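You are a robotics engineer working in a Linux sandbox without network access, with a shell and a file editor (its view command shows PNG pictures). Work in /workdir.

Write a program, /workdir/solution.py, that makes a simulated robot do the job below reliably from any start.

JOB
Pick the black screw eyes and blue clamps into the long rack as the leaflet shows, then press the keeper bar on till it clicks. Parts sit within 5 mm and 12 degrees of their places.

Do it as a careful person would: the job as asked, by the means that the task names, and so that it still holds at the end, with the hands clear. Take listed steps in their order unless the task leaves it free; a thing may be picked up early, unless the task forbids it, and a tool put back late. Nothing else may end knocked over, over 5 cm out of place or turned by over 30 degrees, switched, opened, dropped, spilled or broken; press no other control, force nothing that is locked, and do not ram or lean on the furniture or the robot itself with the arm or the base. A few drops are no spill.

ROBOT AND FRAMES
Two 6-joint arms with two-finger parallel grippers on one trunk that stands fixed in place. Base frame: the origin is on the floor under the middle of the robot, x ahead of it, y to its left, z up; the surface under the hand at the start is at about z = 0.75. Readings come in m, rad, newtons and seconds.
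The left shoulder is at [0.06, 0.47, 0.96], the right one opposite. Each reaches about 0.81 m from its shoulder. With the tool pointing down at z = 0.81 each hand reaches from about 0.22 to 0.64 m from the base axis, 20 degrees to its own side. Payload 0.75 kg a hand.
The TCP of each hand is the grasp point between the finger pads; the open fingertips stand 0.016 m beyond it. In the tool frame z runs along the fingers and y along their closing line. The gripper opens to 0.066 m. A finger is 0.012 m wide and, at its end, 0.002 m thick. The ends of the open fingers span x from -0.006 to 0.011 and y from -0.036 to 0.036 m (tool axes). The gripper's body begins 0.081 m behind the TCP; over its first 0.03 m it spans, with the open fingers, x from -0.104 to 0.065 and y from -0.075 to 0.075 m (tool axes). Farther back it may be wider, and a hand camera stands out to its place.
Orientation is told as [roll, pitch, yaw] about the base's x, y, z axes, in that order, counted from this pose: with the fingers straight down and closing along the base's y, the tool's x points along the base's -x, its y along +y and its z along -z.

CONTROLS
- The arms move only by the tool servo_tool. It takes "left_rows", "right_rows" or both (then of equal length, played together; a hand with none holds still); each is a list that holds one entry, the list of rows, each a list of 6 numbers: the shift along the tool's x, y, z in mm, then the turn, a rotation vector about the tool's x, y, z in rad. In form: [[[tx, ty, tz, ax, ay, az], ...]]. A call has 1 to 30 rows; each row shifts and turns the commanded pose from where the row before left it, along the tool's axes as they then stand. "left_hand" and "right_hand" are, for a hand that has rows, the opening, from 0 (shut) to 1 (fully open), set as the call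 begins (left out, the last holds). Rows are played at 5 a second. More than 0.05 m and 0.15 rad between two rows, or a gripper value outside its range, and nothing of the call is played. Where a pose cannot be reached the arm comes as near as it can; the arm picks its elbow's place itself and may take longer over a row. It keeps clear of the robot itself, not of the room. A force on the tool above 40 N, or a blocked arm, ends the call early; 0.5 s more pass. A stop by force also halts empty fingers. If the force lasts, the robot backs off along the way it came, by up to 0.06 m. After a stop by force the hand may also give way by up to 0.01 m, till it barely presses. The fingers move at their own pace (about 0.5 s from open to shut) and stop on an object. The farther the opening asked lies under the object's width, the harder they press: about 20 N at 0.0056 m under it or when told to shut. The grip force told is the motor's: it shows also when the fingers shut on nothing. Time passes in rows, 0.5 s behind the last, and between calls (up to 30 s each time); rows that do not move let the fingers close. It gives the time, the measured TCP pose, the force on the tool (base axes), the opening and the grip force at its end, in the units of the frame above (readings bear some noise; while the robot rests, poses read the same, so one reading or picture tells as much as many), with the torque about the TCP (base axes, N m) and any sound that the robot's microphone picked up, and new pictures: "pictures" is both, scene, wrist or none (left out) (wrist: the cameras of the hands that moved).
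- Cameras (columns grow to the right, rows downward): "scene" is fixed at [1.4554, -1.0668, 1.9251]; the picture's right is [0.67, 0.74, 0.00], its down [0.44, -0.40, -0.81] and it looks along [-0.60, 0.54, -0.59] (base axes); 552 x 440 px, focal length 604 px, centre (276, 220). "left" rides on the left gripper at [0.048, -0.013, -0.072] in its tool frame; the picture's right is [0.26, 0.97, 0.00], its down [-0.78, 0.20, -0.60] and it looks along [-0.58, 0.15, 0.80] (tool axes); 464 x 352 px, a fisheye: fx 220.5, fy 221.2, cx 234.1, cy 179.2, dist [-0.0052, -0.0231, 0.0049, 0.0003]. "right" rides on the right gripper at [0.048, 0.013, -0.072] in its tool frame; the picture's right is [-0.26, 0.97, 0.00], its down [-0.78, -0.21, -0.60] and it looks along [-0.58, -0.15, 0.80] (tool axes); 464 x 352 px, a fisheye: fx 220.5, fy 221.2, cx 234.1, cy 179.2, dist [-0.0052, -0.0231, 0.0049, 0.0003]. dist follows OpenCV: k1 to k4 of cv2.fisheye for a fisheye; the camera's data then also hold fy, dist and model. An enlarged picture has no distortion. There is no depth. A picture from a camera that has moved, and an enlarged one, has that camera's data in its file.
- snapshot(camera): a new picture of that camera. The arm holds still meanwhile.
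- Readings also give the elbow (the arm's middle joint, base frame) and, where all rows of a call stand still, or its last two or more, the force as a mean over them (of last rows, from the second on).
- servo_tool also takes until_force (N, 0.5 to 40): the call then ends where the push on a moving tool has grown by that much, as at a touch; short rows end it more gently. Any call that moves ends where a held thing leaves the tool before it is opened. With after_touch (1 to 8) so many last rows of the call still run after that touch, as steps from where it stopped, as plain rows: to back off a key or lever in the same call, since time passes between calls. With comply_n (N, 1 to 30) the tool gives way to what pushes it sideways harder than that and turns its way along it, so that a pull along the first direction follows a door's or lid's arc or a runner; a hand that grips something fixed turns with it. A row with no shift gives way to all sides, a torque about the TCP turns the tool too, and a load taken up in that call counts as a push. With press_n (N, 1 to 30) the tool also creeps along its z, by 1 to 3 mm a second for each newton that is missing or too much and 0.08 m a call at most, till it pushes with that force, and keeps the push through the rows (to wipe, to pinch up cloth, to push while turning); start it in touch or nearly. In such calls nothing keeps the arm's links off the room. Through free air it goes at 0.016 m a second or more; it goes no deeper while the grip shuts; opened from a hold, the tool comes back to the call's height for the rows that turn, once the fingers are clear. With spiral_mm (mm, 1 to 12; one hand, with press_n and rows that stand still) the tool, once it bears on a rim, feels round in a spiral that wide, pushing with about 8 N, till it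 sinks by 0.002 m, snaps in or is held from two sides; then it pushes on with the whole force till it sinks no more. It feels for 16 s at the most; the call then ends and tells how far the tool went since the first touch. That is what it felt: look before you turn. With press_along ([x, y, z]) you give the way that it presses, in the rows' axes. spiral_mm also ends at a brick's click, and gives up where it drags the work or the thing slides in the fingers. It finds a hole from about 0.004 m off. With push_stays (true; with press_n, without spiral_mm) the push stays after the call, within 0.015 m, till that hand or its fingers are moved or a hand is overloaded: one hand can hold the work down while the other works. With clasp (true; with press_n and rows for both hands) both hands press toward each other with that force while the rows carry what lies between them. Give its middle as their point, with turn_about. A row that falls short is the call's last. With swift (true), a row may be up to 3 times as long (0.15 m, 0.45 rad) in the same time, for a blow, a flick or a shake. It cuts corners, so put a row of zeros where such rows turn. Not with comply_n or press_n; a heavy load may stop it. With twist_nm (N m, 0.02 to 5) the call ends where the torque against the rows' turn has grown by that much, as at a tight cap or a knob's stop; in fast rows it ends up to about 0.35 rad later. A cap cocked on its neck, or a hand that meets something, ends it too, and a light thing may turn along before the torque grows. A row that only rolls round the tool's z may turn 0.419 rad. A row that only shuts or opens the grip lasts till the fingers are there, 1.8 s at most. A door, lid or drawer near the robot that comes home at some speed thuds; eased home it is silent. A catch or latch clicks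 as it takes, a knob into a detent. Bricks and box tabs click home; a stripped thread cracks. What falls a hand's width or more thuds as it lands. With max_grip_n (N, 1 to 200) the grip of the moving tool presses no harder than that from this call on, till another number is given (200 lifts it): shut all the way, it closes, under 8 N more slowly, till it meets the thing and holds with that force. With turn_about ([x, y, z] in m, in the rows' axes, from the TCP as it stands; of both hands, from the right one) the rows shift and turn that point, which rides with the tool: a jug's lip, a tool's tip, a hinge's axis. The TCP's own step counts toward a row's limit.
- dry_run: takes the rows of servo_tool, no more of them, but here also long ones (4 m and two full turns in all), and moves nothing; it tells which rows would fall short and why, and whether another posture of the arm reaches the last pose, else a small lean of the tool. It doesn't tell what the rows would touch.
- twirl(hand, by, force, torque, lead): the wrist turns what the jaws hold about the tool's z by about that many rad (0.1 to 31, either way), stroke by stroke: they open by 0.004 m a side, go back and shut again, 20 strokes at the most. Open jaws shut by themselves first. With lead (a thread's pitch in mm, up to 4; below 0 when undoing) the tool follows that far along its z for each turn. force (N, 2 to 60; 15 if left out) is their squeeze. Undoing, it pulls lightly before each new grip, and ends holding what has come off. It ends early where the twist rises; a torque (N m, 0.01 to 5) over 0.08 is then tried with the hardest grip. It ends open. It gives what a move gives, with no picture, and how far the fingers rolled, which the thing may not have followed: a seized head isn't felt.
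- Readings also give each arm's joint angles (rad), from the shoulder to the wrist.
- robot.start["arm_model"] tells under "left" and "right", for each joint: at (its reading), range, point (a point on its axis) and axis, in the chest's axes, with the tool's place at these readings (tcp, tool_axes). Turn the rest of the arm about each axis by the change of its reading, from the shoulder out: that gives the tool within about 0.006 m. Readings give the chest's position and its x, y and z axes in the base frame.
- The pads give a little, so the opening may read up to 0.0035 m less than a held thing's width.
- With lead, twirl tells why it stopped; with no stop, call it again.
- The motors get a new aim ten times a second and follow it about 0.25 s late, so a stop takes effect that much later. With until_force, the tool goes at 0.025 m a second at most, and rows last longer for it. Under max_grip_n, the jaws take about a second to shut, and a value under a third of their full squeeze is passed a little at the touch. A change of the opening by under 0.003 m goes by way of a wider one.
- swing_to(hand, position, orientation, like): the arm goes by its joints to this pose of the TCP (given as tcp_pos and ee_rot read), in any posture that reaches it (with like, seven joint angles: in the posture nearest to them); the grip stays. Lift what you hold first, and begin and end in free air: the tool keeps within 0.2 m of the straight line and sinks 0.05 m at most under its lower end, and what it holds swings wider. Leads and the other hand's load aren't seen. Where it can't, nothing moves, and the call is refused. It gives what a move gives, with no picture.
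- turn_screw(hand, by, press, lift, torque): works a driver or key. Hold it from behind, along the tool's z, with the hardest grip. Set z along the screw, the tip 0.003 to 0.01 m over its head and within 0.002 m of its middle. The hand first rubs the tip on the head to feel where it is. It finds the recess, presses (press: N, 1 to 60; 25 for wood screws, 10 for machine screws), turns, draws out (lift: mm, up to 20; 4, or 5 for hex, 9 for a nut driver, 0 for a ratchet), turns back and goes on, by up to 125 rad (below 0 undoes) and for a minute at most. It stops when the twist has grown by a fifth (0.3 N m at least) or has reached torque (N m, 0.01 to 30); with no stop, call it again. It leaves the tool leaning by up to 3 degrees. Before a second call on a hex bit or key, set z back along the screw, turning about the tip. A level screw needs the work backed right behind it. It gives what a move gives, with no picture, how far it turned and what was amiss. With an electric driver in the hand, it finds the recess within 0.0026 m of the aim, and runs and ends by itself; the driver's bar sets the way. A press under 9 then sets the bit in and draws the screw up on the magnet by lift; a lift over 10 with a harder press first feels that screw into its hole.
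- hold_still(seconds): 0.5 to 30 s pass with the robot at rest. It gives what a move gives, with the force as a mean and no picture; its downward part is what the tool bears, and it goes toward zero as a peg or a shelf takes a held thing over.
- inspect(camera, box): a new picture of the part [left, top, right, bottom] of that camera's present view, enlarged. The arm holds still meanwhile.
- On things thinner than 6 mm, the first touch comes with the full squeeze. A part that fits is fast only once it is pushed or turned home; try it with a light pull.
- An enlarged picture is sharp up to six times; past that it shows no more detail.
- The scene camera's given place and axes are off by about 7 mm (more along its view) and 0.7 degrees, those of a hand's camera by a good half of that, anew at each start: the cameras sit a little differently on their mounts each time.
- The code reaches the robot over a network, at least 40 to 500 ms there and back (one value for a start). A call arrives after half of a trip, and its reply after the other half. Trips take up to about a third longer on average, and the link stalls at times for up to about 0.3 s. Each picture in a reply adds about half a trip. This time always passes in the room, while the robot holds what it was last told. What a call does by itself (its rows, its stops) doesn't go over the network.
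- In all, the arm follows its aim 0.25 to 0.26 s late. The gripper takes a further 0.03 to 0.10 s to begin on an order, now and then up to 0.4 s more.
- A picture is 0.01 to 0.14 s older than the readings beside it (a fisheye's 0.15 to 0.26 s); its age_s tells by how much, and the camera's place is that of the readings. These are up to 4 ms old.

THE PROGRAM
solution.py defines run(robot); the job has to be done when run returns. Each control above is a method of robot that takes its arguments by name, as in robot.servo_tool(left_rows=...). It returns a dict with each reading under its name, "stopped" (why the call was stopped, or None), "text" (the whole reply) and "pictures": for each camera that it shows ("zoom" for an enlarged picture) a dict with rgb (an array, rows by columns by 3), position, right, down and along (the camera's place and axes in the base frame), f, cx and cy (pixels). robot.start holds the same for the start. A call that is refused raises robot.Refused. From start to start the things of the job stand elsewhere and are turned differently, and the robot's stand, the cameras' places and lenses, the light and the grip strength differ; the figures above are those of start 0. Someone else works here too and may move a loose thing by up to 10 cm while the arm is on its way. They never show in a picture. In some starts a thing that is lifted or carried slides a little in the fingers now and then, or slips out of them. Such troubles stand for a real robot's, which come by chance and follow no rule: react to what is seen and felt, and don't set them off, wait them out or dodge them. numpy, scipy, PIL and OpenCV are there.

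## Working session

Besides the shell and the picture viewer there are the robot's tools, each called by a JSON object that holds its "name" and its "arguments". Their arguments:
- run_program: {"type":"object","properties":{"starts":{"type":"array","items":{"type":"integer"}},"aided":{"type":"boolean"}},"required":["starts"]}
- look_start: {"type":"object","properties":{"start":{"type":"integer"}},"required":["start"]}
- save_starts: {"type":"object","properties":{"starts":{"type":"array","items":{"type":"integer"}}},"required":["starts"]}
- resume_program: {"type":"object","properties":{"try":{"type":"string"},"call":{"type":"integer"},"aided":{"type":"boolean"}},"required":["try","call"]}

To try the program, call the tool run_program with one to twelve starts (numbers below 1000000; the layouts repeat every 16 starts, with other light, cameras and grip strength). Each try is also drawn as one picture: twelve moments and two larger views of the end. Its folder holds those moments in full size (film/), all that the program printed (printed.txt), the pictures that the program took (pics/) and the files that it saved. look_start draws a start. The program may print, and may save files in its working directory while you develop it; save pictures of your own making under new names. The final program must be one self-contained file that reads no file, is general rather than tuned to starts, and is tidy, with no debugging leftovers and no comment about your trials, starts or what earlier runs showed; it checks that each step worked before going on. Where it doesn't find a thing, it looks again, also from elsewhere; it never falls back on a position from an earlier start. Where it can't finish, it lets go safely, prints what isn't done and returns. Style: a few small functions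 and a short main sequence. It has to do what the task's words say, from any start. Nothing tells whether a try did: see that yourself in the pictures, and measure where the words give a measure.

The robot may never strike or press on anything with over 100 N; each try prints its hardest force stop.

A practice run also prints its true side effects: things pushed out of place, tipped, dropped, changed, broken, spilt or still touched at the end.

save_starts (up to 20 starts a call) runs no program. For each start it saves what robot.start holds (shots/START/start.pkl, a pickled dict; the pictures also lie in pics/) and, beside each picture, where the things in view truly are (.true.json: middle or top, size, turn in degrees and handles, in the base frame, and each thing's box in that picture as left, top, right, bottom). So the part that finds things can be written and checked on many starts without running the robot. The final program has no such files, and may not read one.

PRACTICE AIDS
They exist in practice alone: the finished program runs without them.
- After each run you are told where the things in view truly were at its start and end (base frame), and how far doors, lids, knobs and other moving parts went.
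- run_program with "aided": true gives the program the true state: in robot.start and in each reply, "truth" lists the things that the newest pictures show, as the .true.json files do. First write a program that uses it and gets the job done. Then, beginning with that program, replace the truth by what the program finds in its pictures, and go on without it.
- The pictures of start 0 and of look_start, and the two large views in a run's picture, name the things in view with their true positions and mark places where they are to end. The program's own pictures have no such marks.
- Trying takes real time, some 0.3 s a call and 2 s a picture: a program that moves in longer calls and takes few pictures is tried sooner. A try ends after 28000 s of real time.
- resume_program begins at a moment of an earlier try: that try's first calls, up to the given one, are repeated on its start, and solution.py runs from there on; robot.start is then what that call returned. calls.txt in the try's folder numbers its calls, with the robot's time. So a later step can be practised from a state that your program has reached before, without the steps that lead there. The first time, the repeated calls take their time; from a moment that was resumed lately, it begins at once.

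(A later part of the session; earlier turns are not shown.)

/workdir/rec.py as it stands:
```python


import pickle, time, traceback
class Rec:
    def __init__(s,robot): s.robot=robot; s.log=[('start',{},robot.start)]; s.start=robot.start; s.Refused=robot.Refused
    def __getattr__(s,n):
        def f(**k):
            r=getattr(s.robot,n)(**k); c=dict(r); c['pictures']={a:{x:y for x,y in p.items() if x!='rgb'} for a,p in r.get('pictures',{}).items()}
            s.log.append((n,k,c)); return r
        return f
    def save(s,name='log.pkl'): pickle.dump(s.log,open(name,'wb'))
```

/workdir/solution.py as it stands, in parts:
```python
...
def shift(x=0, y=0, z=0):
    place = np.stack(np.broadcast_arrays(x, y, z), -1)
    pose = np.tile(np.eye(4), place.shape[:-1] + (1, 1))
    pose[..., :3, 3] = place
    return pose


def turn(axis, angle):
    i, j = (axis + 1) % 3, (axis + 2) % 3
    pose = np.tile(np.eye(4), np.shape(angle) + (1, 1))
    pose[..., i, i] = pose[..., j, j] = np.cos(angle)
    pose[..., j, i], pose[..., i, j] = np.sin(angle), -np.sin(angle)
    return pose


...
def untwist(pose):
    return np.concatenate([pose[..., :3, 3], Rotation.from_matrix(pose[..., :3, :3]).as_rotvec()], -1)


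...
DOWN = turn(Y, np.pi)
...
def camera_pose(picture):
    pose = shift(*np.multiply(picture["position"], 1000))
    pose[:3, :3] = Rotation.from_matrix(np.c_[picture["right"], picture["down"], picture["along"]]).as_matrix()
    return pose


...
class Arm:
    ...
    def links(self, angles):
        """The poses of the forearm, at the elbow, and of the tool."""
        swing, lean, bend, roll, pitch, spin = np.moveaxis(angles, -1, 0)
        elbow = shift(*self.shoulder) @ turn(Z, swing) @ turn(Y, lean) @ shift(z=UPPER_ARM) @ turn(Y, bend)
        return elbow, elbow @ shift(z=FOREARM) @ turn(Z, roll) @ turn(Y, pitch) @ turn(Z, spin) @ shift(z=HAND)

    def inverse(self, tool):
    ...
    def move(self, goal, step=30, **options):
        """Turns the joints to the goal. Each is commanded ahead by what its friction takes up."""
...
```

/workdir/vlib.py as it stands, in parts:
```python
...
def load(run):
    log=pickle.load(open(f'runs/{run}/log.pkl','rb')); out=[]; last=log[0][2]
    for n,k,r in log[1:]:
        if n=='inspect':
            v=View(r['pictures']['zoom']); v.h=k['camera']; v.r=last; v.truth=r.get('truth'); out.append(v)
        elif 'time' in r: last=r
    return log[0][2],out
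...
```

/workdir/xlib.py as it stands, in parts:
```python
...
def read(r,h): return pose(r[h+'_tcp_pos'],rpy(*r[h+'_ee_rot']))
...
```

View /workdir/tmp/a.png

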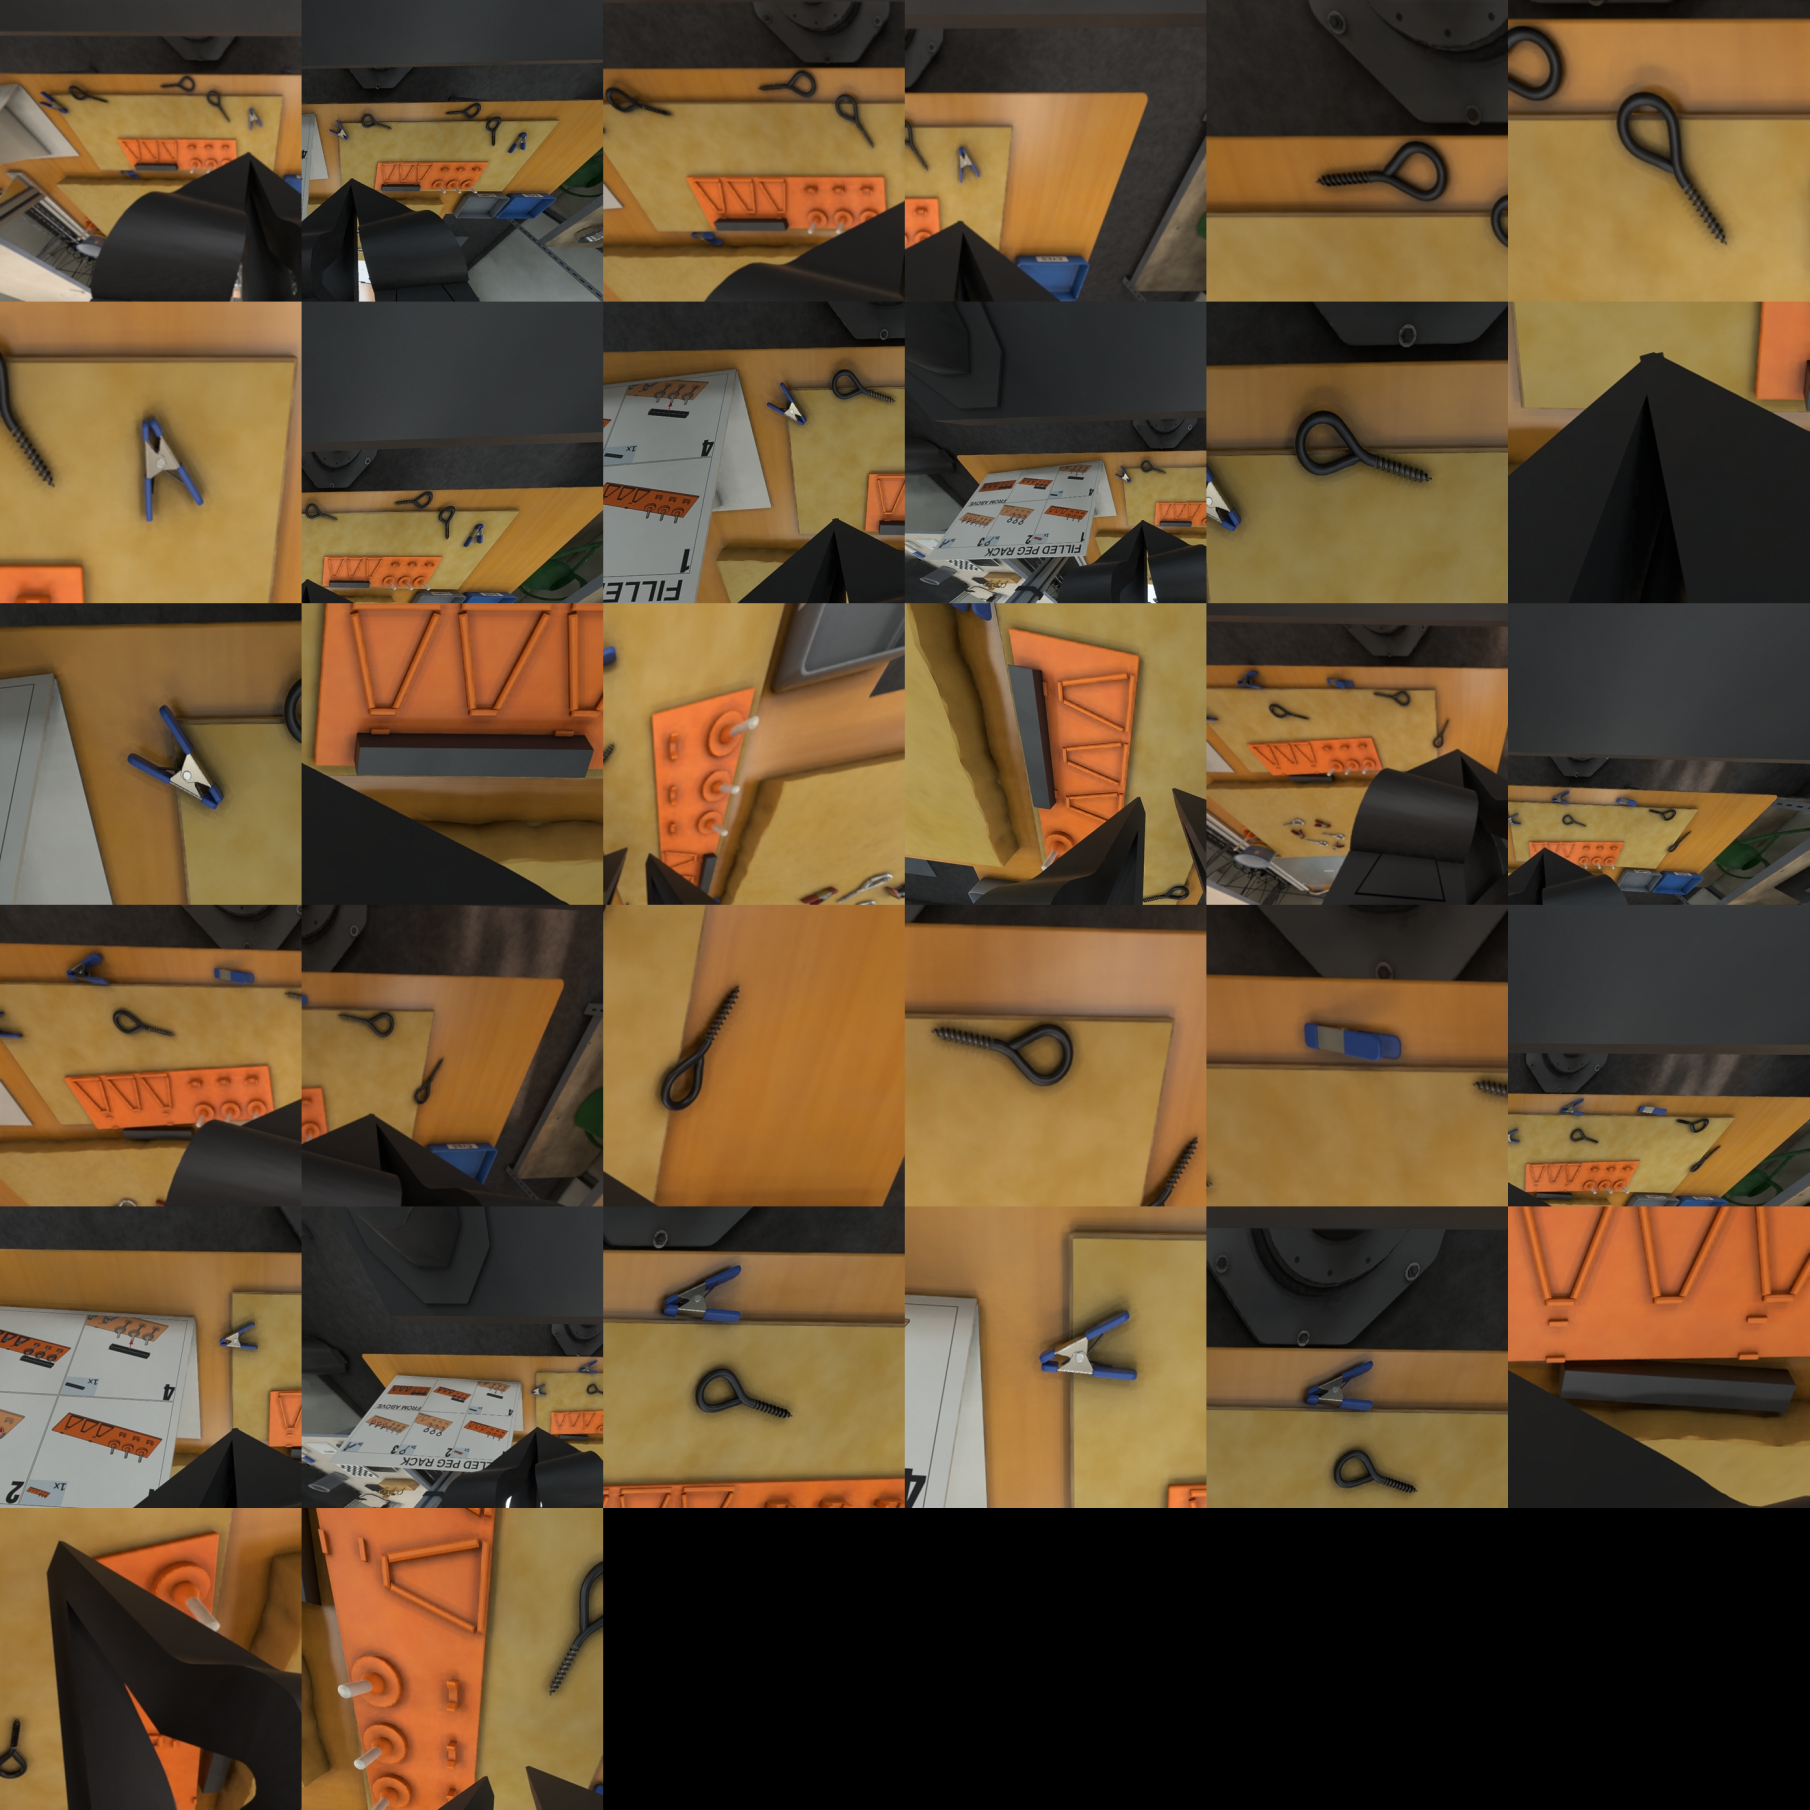

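```bash
cd /workdir; cat > build.py <<'E'
import sys,glob
open('solution.py','w').write(''.join(open(f).read() for f in sorted(glob.glob('src/*.py'))+sys.argv[1:]))
import importlib; importlib.import_module('solution')
E
cat > e7.py <<'E'
def run(robot):
    robot=Rec(robot); out=[]; rng=np.random.default_rng(1)
    arms=[Arm(robot,'left'),Arm(robot,'right')]
    for a,p in zip(arms,((500,200,870),(330,0,870))):
        a.move(a.inverse(shift(*p)@turn(Z,1.5)@DOWN),opening=10)
    home=[a.command.copy() for a in arms]
    for i in range(330):
        n=(1,3)[i%2]; k={}; pre=[]
        for a,h in zip(arms,home):
            d=rng.normal(0,1,6)*[.012,.03,.022,.012,.014,.012]*rng.choice([0.3,1,1.5],6)-0.25*(a.command-h)
            if i%5==0: d[3:]=0
            P=a.links(np.linspace(a.command,a.command+d,n+1))[1]; pre.append((a.angles,a.command)); a.command=a.command+d
            k[a.side+'_rows']=[np.vstack([untwist(inv(P[:-1])@P[1:]),np.zeros((2,6))]).tolist()]
        r=robot.servo_tool(**k)
        for a,(q0,c0) in zip(arms,pre):
            a.reply=r; out.append((a.side,n,q0,c0,a.angles,a.command,'out of reach' in r['text']))
    robot.save(); pickle.dump(out,open('moves.pkl','wb'))
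E
python build.py rec.py e7.py
```

```text
(no output)
```

{"name": "run_program", "arguments": {"starts": [14,2], "aided": true}}

```text
start 14: the program crashed; ended at 55 s after 35 calls; force stops 0; side effects: none; picture: runs/011_start14/film.png
truly, at the start (base frame, m): peg rack middle [0.421, 0.005, 0.789], turned -89.0 degrees; black screw eye middle [0.339, 0.288, 0.763], turned -88.0 degrees; black screw eye middle [0.414, 0.281, 0.764], turned 109.0 degrees; black screw eye middle [0.319, -0.006, 0.764], turned 60.0 degrees; blue spring clamp middle [0.267, -0.175, 0.767], turned 88.0 degrees; blue spring clamp middle [0.273, 0.083, 0.767], turned -148.0 degrees; blue spring clamp middle [0.341, -0.228, 0.767], turned -47.0 degrees; keeper bar middle [0.459, -0.075, 0.775], turned -89.0 degrees; clamp lever middle [0.33, -0.24, 0.767], turned to -0.0 degrees (shut 0.0, open 27.0); clamp lever middle [0.283, -0.174, 0.767], turned to -0.0 degrees (shut 0.0, open 27.0); clamp lever middle [0.264, 0.096, 0.767], turned to -0.0 degrees (shut 0.0, open 27.0); test pad middle [0.373, 0.004, 0.755], turned -89.0 degrees; rack leaflet middle [0.383, -0.575, 0.883], turned -85.0 degrees; screw eye middle [0.696, -0.267, 0.793], turned -75.0 degrees; spring clamp middle [0.697, -0.16, 0.796], turned 60.0 degrees; clamp lever middle [0.712, -0.167, 0.796], turned to -0.0 degrees (shut 0.0, open 27.0)
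truly, at the end (base frame, m): peg rack middle [0.421, 0.005, 0.789], turned -89.0 degrees; black screw eye middle [0.339, 0.288, 0.763], turned -88.0 degrees; black screw eye middle [0.414, 0.281, 0.764], turned 109.0 degrees; black screw eye middle [0.319, -0.006, 0.764], turned 60.0 degrees; blue spring clamp middle [0.267, -0.175, 0.767], turned 88.0 degrees; blue spring clamp middle [0.273, 0.083, 0.767], turned -148.0 degrees; blue spring clamp middle [0.341, -0.228, 0.767], turned -47.0 degrees; keeper bar middle [0.459, -0.075, 0.775], turned -89.0 degrees; clamp tray middle [0.562, 0.21, 0.766], turned -90.0 degrees; test pad middle [0.373, 0.004, 0.755], turned -89.0 degrees; clamp lever middle [0.264, 0.096, 0.767], turned to -0.0 degrees (shut 0.0, open 27.0); eye tray middle [0.562, 0.365, 0.766], turned -90.0 degrees; clamp lever middle [0.283, -0.174, 0.767], turned to -0.0 degrees (shut 0.0, open 27.0); clamp lever middle [0.33, -0.24, 0.767], turned to -0.0 degrees (shut 0.0, open 27.0); spring clamp middle [0.697, -0.16, 0.796], turned 60.0 degrees; clamp lever middle [0.712, -0.167, 0.796], turned to -0.0 degrees (shut 0.0, open 27.0)
truly, parts that move: clamp lever turns from 0 (shut) to 27 (open) degrees: -0 at the start, -0 to -0 on the way, -0 at the end; clamp lever turns from 0 (shut) to 27 (open) degrees: -0 at the start, -0 to -0 on the way, -0 at the end; clamp lever turns from 0 (shut) to 27 (open) degrees: -0 at the start, -0 to -0 on the way, -0 at the end; clamp lever turns from 0 (shut) to 27 (open) degrees: -0 at the start, -0 to -0 on the way, -0 at the end
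Traceback (most recent call last):
  File "solution.py", line 365, in run
    r=robot.servo_tool(**k)
  File "solution.py", line 348, in f
    r=getattr(s.robot,n)(**k); c=dict(r); c['pictures']={a:{x:y for x,y in p.items() if x!='rgb'} for a,p in r.get('pictures',{}).items()}
Refused: row 1 steps farther than a row can; nothing moved

start 2: the program crashed; ended at 55 s after 35 calls; force stops 0; side effects: none; picture: runs/011_start2/film.png
truly, at the start (base frame, m): peg rack middle [0.488, 0.03, 0.789], turned -90.0 degrees; black screw eye middle [0.496, 0.362, 0.753], turned -5.0 degrees; black screw eye middle [0.333, 0.153, 0.766], turned -24.0 degrees; black screw eye middle [0.375, -0.237, 0.764], turned 16.0 degrees; blue spring clamp middle [0.474, -0.24, 0.767], turned -102.0 degrees; blue spring clamp middle [0.32, -0.058, 0.764], turned -150.0 degrees; blue spring clamp middle [0.533, -0.224, 0.767], turned 67.0 degrees; keeper bar middle [0.525, -0.05, 0.775], turned -90.0 degrees; clamp lever middle [0.459, -0.238, 0.767], turned to -0.0 degrees (shut 0.0, open 27.0); clamp lever middle [0.312, -0.044, 0.762], turned to -0.0 degrees (shut 0.0, open 27.0); clamp lever middle [0.548, -0.23, 0.767], turned to -0.0 degrees (shut 0.0, open 27.0); test pad middle [0.44, 0.03, 0.755], turned -90.0 degrees; rack leaflet middle [0.45, -0.512, 0.883], turned -92.0 degrees; screw eye middle [0.746, -0.216, 0.793], turned -74.0 degrees; spring clamp middle [0.747, -0.109, 0.796], turned 60.0 degrees
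truly, at the end (base frame, m): peg rack middle [0.488, 0.03, 0.789], turned -90.0 degrees; black screw eye middle [0.496, 0.362, 0.753], turned -5.0 degrees; black screw eye middle [0.333, 0.153, 0.766], turned -24.0 degrees; black screw eye middle [0.375, -0.237, 0.764], turned 16.0 degrees; blue spring clamp middle [0.474, -0.24, 0.767], turned -102.0 degrees; blue spring clamp middle [0.32, -0.058, 0.764], turned -150.0 degrees; keeper bar middle [0.525, -0.05, 0.775], turned -90.0 degrees; clamp lever middle [0.312, -0.044, 0.762], turned to -0.0 degrees (shut 0.0, open 27.0); test pad middle [0.44, 0.03, 0.755], turned -90.0 degrees; clamp tray middle [0.612, 0.26, 0.766], turned -90.0 degrees; eye tray middle [0.612, 0.415, 0.766], turned -90.0 degrees; clamp lever middle [0.459, -0.238, 0.767], turned to -0.0 degrees (shut 0.0, open 27.0); spring clamp middle [0.747, -0.109, 0.796], turned 60.0 degrees; clamp lever middle [0.762, -0.117, 0.796], turned to -0.0 degrees (shut 0.0, open 27.0)
truly, parts that move: clamp lever turns from 0 (shut) to 27 (open) degrees: -0 at the start, -0 to -0 on the way, -0 at the end; clamp lever turns from 0 (shut) to 27 (open) degrees: -0 at the start, -0 to -0 on the way, -0 at the end; clamp lever turns from 0 (shut) to 27 (open) degrees: -0 at the start, -0 to -0 on the way, -0 at the end; clamp lever turns from 0 (shut) to 27 (open) degrees: -0 at the start, -0 to -0 on the way, -0 at the end
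Traceback (most recent call last):
  File "solution.py", line 365, in run
    r=robot.servo_tool(**k)
  File "solution.py", line 348, in f
    r=getattr(s.robot,n)(**k); c=dict(r); c['pictures']={a:{x:y for x,y in p.items() if x!='rgb'} for a,p in r.get('pictures',{}).items()}
Refused: row 1 steps farther than a row can; nothing moved
```

```bash
cd /workdir; sed -i 's/d=rng.normal(0,1,6)\*/d=rng.uniform(-1.2,1.2,6)*/; s/            if i%5==0: d\[3:\]=0/            d=np.clip(d,-.04,.04)\n            if i%5==0: d[3:]=0/' e7.py; python build.py rec.py e7.py
```

```text
(no output)
```

{"name": "run_program", "arguments": {"starts": [14], "aided": true}}

```text
start 14: the program ran to its end; ended at 502 s after 332 calls; force stops 0; side effects: none; picture: runs/012_start14/film.png
truly, at the start (base frame, m): peg rack middle [0.421, 0.005, 0.789], turned -89.0 degrees; black screw eye middle [0.339, 0.288, 0.763], turned -88.0 degrees; black screw eye middle [0.414, 0.281, 0.764], turned 109.0 degrees; black screw eye middle [0.319, -0.006, 0.764], turned 60.0 degrees; blue spring clamp middle [0.267, -0.175, 0.767], turned 88.0 degrees; blue spring clamp middle [0.273, 0.083, 0.767], turned -148.0 degrees; blue spring clamp middle [0.341, -0.228, 0.767], turned -47.0 degrees; keeper bar middle [0.459, -0.075, 0.775], turned -89.0 degrees; clamp lever middle [0.33, -0.24, 0.767], turned to -0.0 degrees (shut 0.0, open 27.0); clamp lever middle [0.283, -0.174, 0.767], turned to -0.0 degrees (shut 0.0, open 27.0); clamp lever middle [0.264, 0.096, 0.767], turned to -0.0 degrees (shut 0.0, open 27.0); test pad middle [0.373, 0.004, 0.755], turned -89.0 degrees; rack leaflet middle [0.383, -0.575, 0.883], turned -85.0 degrees; screw eye middle [0.696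, -0.267, 0.793], turned -75.0 degrees; spring clamp middle [0.697, -0.16, 0.796], turned 60.0 degrees; clamp lever middle [0.712, -0.167, 0.796], turned to -0.0 degrees (shut 0.0, open 27.0)
truly, at the end (base frame, m): peg rack middle [0.421, 0.005, 0.789], turned -89.0 degrees; black screw eye middle [0.339, 0.288, 0.763], turned -88.0 degrees; black screw eye middle [0.414, 0.281, 0.764], turned 109.0 degrees; black screw eye middle [0.319, -0.006, 0.764], turned 60.0 degrees; blue spring clamp middle [0.267, -0.175, 0.767], turned 88.0 degrees; blue spring clamp middle [0.273, 0.083, 0.767], turned -148.0 degrees; blue spring clamp middle [0.341, -0.228, 0.767], turned -47.0 degrees; keeper bar middle [0.459, -0.075, 0.775], turned -89.0 degrees; test pad middle [0.373, 0.004, 0.755], turned -89.0 degrees; clamp tray middle [0.562, 0.21, 0.766], turned -90.0 degrees; clamp lever middle [0.264, 0.096, 0.767], turned to -0.0 degrees (shut 0.0, open 27.0); eye tray middle [0.562, 0.365, 0.766], turned -90.0 degrees; clamp lever middle [0.283, -0.174, 0.767], turned to -0.0 degrees (shut 0.0, open 27.0); clamp lever middle [0.33, -0.24, 0.767], turned to -0.0 degrees (shut 0.0, open 27.0); spring clamp middle [0.697, -0.16, 0.796], turned 60.0 degrees; clamp lever middle [0.712, -0.167, 0.796], turned to -0.0 degrees (shut 0.0, open 27.0)
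truly, parts that move: clamp lever turns from 0 (shut) to 27 (open) degrees: -0 at the start, -0 to -0 on the way, -0 at the end; clamp lever turns from 0 (shut) to 27 (open) degrees: -0 at the start, -0 to -0 on the way, -0 at the end; clamp lever turns from 0 (shut) to 27 (open) degrees: -0 at the start, -0 to -0 on the way, -0 at the end; clamp lever turns from 0 (shut) to 27 (open) degrees: -0 at the start, -0 to -0 on the way, -0 at the end
```

```bash
cd /workdir; cat > plot.py <<'E'
import numpy as np,cv2
def scatter(sets,xr,yr,title='',w=300,h=260):
    im=np.full((h,w,3),255,np.uint8); f=lambda x,y:(int((x-xr[0])/(xr[1]-xr[0])*w),int(h-(y-yr[0])/(yr[1]-yr[0])*h))
    for v in range(-100,101,10):
        c=(120,)*3 if v==0 else (225,)*3
        cv2.line(im,f(v,yr[0]),f(v,yr[1]),c); cv2.line(im,f(xr[0],v),f(xr[1],v),c)
    for x,y,c in sets:
        for a,b in zip(x,y): cv2.circle(im,f(a,b),2,c,-1)
    cv2.putText(im,title,(3,14),0,0.5,(0,0,0)); cv2.rectangle(im,(0,0),(w-1,h-1),(0,0,0))
    return im
E
python - <<'E'
import pickle
from plot import *
M=pickle.load(open('runs/012_start14/moves.pkl','rb')); rows=[]
print(len(M),sum(m[-1] for m in M))
for h in('left','right'):
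    m=[x for x in M if x[0]==h]; n,q0,c0,q,c=[np.array([x[i] for x in m]) for i in range(1,6)]
    a=(c-q0)*1e3;b=(c-q)*1e3
    rows.append(np.hstack([scatter([(a[n==1,j],b[n==1,j],(0,0,255)),(a[n==3,j],b[n==3,j],(255,0,0))],(-R,R),(-R/2,R/2),f'{h} j{j+1}') for j,R in enumerate((30,60,50,30,30,30))]))
cv2.imwrite('tmp/a.png',np.vstack(rows))
E
```

```text
660 0
```

View /workdir/tmp/a.png

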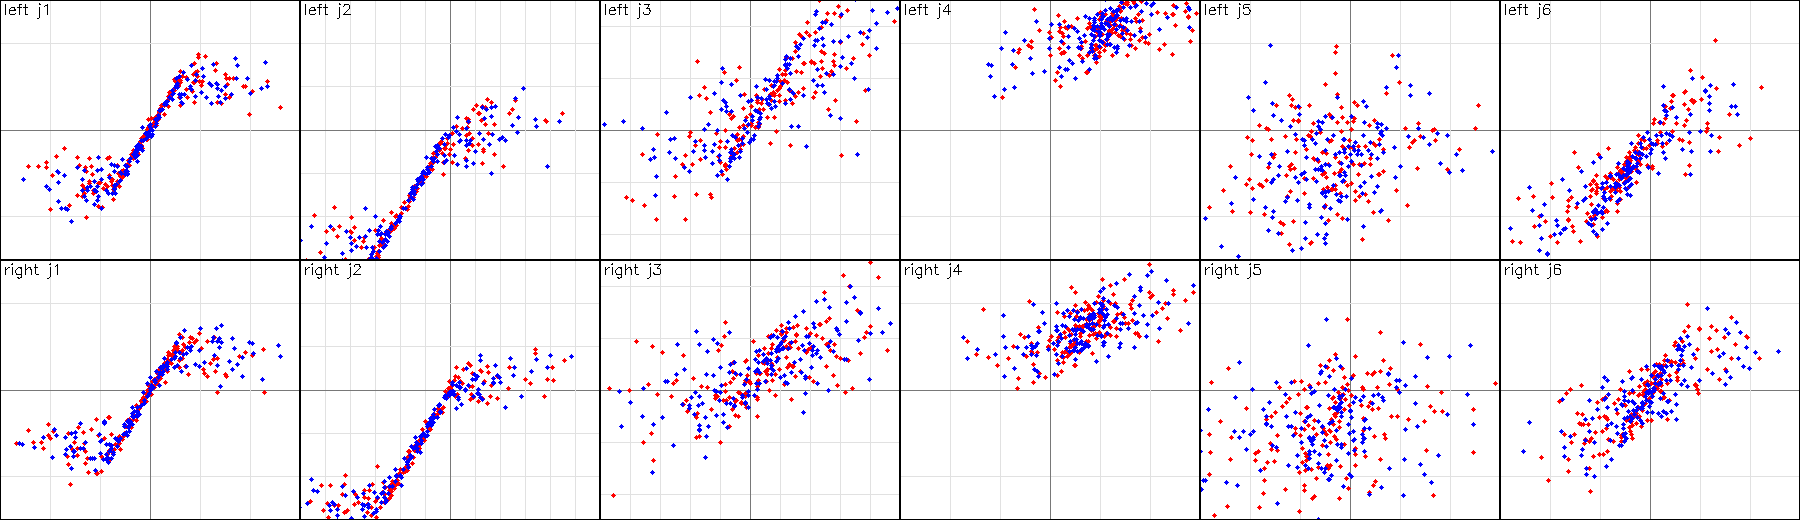

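```bash
cd /workdir; cat > an8.py <<'E'
import pickle
from solution import *
from plot import *
np.set_printoptions(suppress=True,linewidth=200,precision=2)
M=pickle.load(open('runs/012_start14/moves.pkl','rb')); log=pickle.load(open('runs/012_start14/log.pkl','rb'))
class R: start=log[0][2]
rows=[]
for h in('left','right'):
    A=Arm(R,h); m=[x for x in M if x[0]==h]; n,q0,c0,q,c=[np.array([x[i] for x in m]) for i in range(1,6)]
    tau=[]
    for qq,(_,k,r) in zip(q,log[3:]):
        T=A.links(qq)[1]; P=A.links(qq+1e-5*np.eye(6))[1]
        J=np.c_[(P[:,:3,3]-T[:3,3])/1e-2,Rotation.from_matrix(P[:,:3,:3]@T[:3,:3].T).as_rotvec()/1e-5]
        tau.append(-J@np.r_[r[h+'_mean force'],r[h+'_wrist_torque']])
    tau=np.array(tau); a=(c-q0)*1e3;b=(c-q)*1e3; d=(q-q0)*1e3; dc=(c-c0)*1e3
    ims=[];ims2=[]
    for j,R_ in enumerate((15,30,25,20,15,15)):
        k=np.polyfit(tau[:,j],b[:,j],1); res=b[:,j]-np.polyval(k,tau[:,j]); print(h,j,k,'res',res.std().round(2),'ac',[np.corrcoef(res[l:],res[:-l])[0,1].round(2).item() for l in (1,2,5)])
        ims.append(scatter([(a[:,j],k[0]*tau[:,j],(0,0,255))],(-2*R_,2*R_),(-R_,R_),f'{h} j{j+1} torque'))
        ims2.append(scatter([(np.arange(len(res))/3.3,res,(0,0,255))],(0,100),(-12,12),'res'))
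    rows+=[np.hstack(ims),np.hstack(ims2)]
    s=-1 if h=='left' else 1
    jq=np.array([np.array(r[h+'_joint angles'])[[0,1,3,4,5,6]]*[s,1,1,s,1,s] for _,_,r in log[3:]]); print('ik-joint std',(q-jq).std(0)*1e3)
cv2.imwrite('tmp/a.png',np.vstack(rows))
E
python an8.py
```

```text
left 0 [15.95 -0.31] res 2.41 ac [0.05, 0.01, -0.06]
left 1 [  3.74 -12.92] res 10.68 ac [0.39, 0.16, 0.04]
left 2 [2.2  5.56] res 7.63 ac [0.67, 0.63, 0.55]
left 3 [ 5.9  11.79] res 2.67 ac [0.22, 0.07, 0.0]
left 4 [ 0.5  -3.76] res 4.67 ac [0.39, 0.41, 0.41]
left 5 [38.12 -4.64] res 3.35 ac [0.27, 0.11, 0.2]
ik-joint std [0.66 0.83 1.18 0.84 1.18 0.95]
right 0 [16.13 -0.97] res 2.51 ac [0.17, 0.11, 0.11]
right 1 [  3.56 -10.94] res 10.95 ac [0.28, 0.02, 0.01]
right 2 [1.43 3.96] res 5.82 ac [0.3, 0.17, 0.01]
right 3 [4.55 7.15] res 2.53 ac [0.19, 0.13, 0.06]
right 4 [ 0.5 -4.2] res 4.31 ac [0.13, 0.07, -0.11]
right 5 [33.57 -0.55] res 3.06 ac [0.33, 0.22, 0.15]
ik-joint std [0.68 0.95 1.47 0.86 1.33 0.96]
```

View /workdir/tmp/a.png

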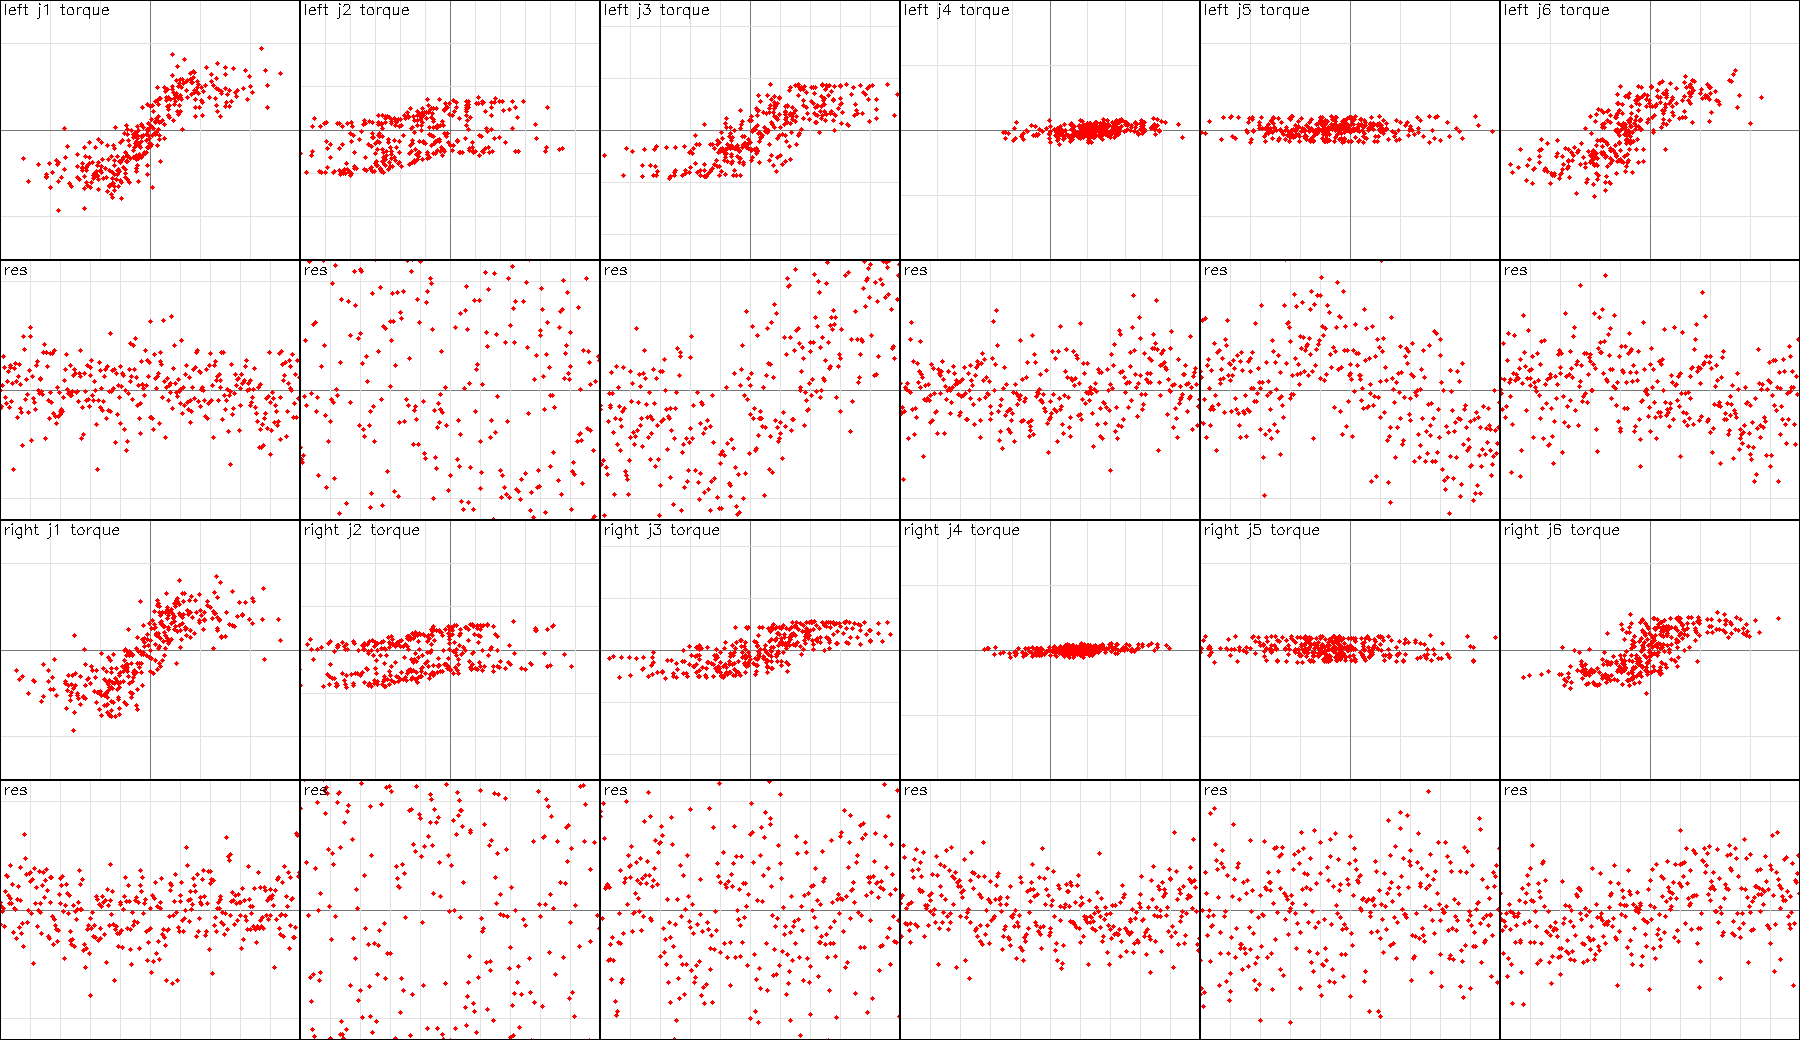

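```bash
cd /workdir; cat > an8.py <<'E'
import pickle
from solution import *
from plot import *
np.set_printoptions(suppress=True,linewidth=200,precision=2)
def jq(r,h):
    s=-1 if h=='left' else 1
    return np.array(r[h+'_joint angles'])[[0,1,3,4,5,6]]*[s,1,1,s,1,s]+[0,.1965,-.1965,0,0,0]
log=pickle.load(open('runs/007_start8/log.pkl','rb'))
class R: start=log[0][2]
for h in('left','right'):
    A=Arm(R,h); X1=[];X2=[]
    for n,k,r in log:
        if 'time' in r: A.reply=r
        elif k.get('camera')==h:
            C=camera_pose(r['pictures']['zoom']); X1.append(untwist(inv(A.reading)@C)); X2.append(untwist(inv(A.links(jq(A.reply,h))[1])@C))
    print(np.std(X1,0)*[1,1,1,1e3,1e3,1e3],np.std(X2,0)*[1,1,1,1e3,1e3,1e3])
M=pickle.load(open('runs/012_start14/moves.pkl','rb')); log=pickle.load(open('runs/012_start14/log.pkl','rb'))
rows=[]
for h in('left','right'):
    m=[x for x in M if x[0]==h]; n,_,c0,_,c=[np.array([x[i] for x in m]) for i in range(1,6)]
    Q=np.array([jq(r,h) for _,_,r in log[2:]]); q0,q=Q[:-1],Q[1:]
    a=(c-q0)*1e3;b=(c-q)*1e3; d=(q-q0)*1e3; dc=(c-c0)*1e3; t=np.linspace(-1,1,len(a))
    for j,(mid,half) in enumerate(((0,5.5),(-12,14),(5,9),(9,2),(-4,1),(-2,6))):
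        tr=np.vander(t,8); mid=tr@np.linalg.lstsq(tr,b[:,j],rcond=None)[0]
        y=b[:,j]-mid-np.clip(a[:,j]-mid,-half,half); on=abs(a[:,j]-mid)>half*1.2
        F=np.c_[dc,np.sign(d)][on]; k=np.linalg.lstsq(F,y[on],rcond=None)[0]; print(h[0],j,on.sum(),y[on].std().round(1),(y[on]-F@k).std().round(1),k)
    rows.append(np.hstack([scatter([(a[:,j],d[:,j]+np.random.rand(len(d))-.5,(0,0,255))],(-R,R),(-R*.7,R*.7),f'{h} j{j+1}') for j,R in enumerate((20,50,40,30,30,25))]))
cv2.imwrite('tmp/a.png',np.vstack(rows))
E
python an8.py
```

```text
[0.44 0.4  0.17 0.86 1.05 0.69] [0.56 0.46 0.32 1.19 0.99 0.86]
[0.32 0.45 0.16 0.77 0.88 0.7 ] [0.45 0.48 0.41 1.04 1.28 0.93]
l 0 163 1.7 1.5 [ 0.01  0.01  0.03 -0.04 -0.03  0.02 -0.07  0.18 -0.37  0.45  0.07 -0.26]
l 1 149 3.1 3.0 [ 0.03  0.02 -0.01  0.03  0.02 -0.01 -0.07 -0.93  0.2   0.12 -0.63 -0.17]
l 2 163 4.6 3.9 [-0.03 -0.04  0.02  0.07 -0.07  0.1   0.34  0.26 -1.87  0.32  1.62 -0.47]
l 3 223 2.4 2.0 [-0.07 -0.01 -0.01  0.16 -0.   -0.05  0.9  -0.02  0.02 -1.39 -0.21  0.33]
l 4 291 3.8 3.2 [-0.    0.04  0.02 -0.04  0.13 -0.03 -0.07 -0.48  0.49  0.18 -2.29  0.54]
l 5 137 2.8 2.4 [-0.02 -0.01  0.02 -0.05  0.05  0.13 -0.67  0.64 -0.27  0.83 -0.54 -1.78]
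r 0 156 1.9 1.8 [ 0.03  0.    0.   -0.03 -0.02 -0.02 -0.77  0.31 -0.29  0.42  0.1  -0.03]
r 1 136 3.6 3.3 [-0.06  0.06 -0.03 -0.05  0.06  0.06  0.96 -1.36  0.94 -0.29 -0.79 -0.57]
r 2 181 6.8 5.2 [-0.03 -0.06  0.06  0.12 -0.19  0.13  0.23  1.03 -4.61 -0.12  2.02 -1.14]
r 3 218 2.1 1.8 [ 0.   -0.   -0.01  0.12 -0.   -0.02 -0.05 -0.02 -0.11 -1.53  0.03  0.48]
r 4 299 4.1 3.5 [ 0.02  0.04 -0.03 -0.08  0.17 -0.   -0.14 -0.81  1.09  0.51 -2.16 -0.03]
r 5 117 2.9 2.1 [ 0.02 -0.02  0.01 -0.04  0.02  0.14 -0.6   0.45 -0.57  0.58 -0.28 -3.39]
```

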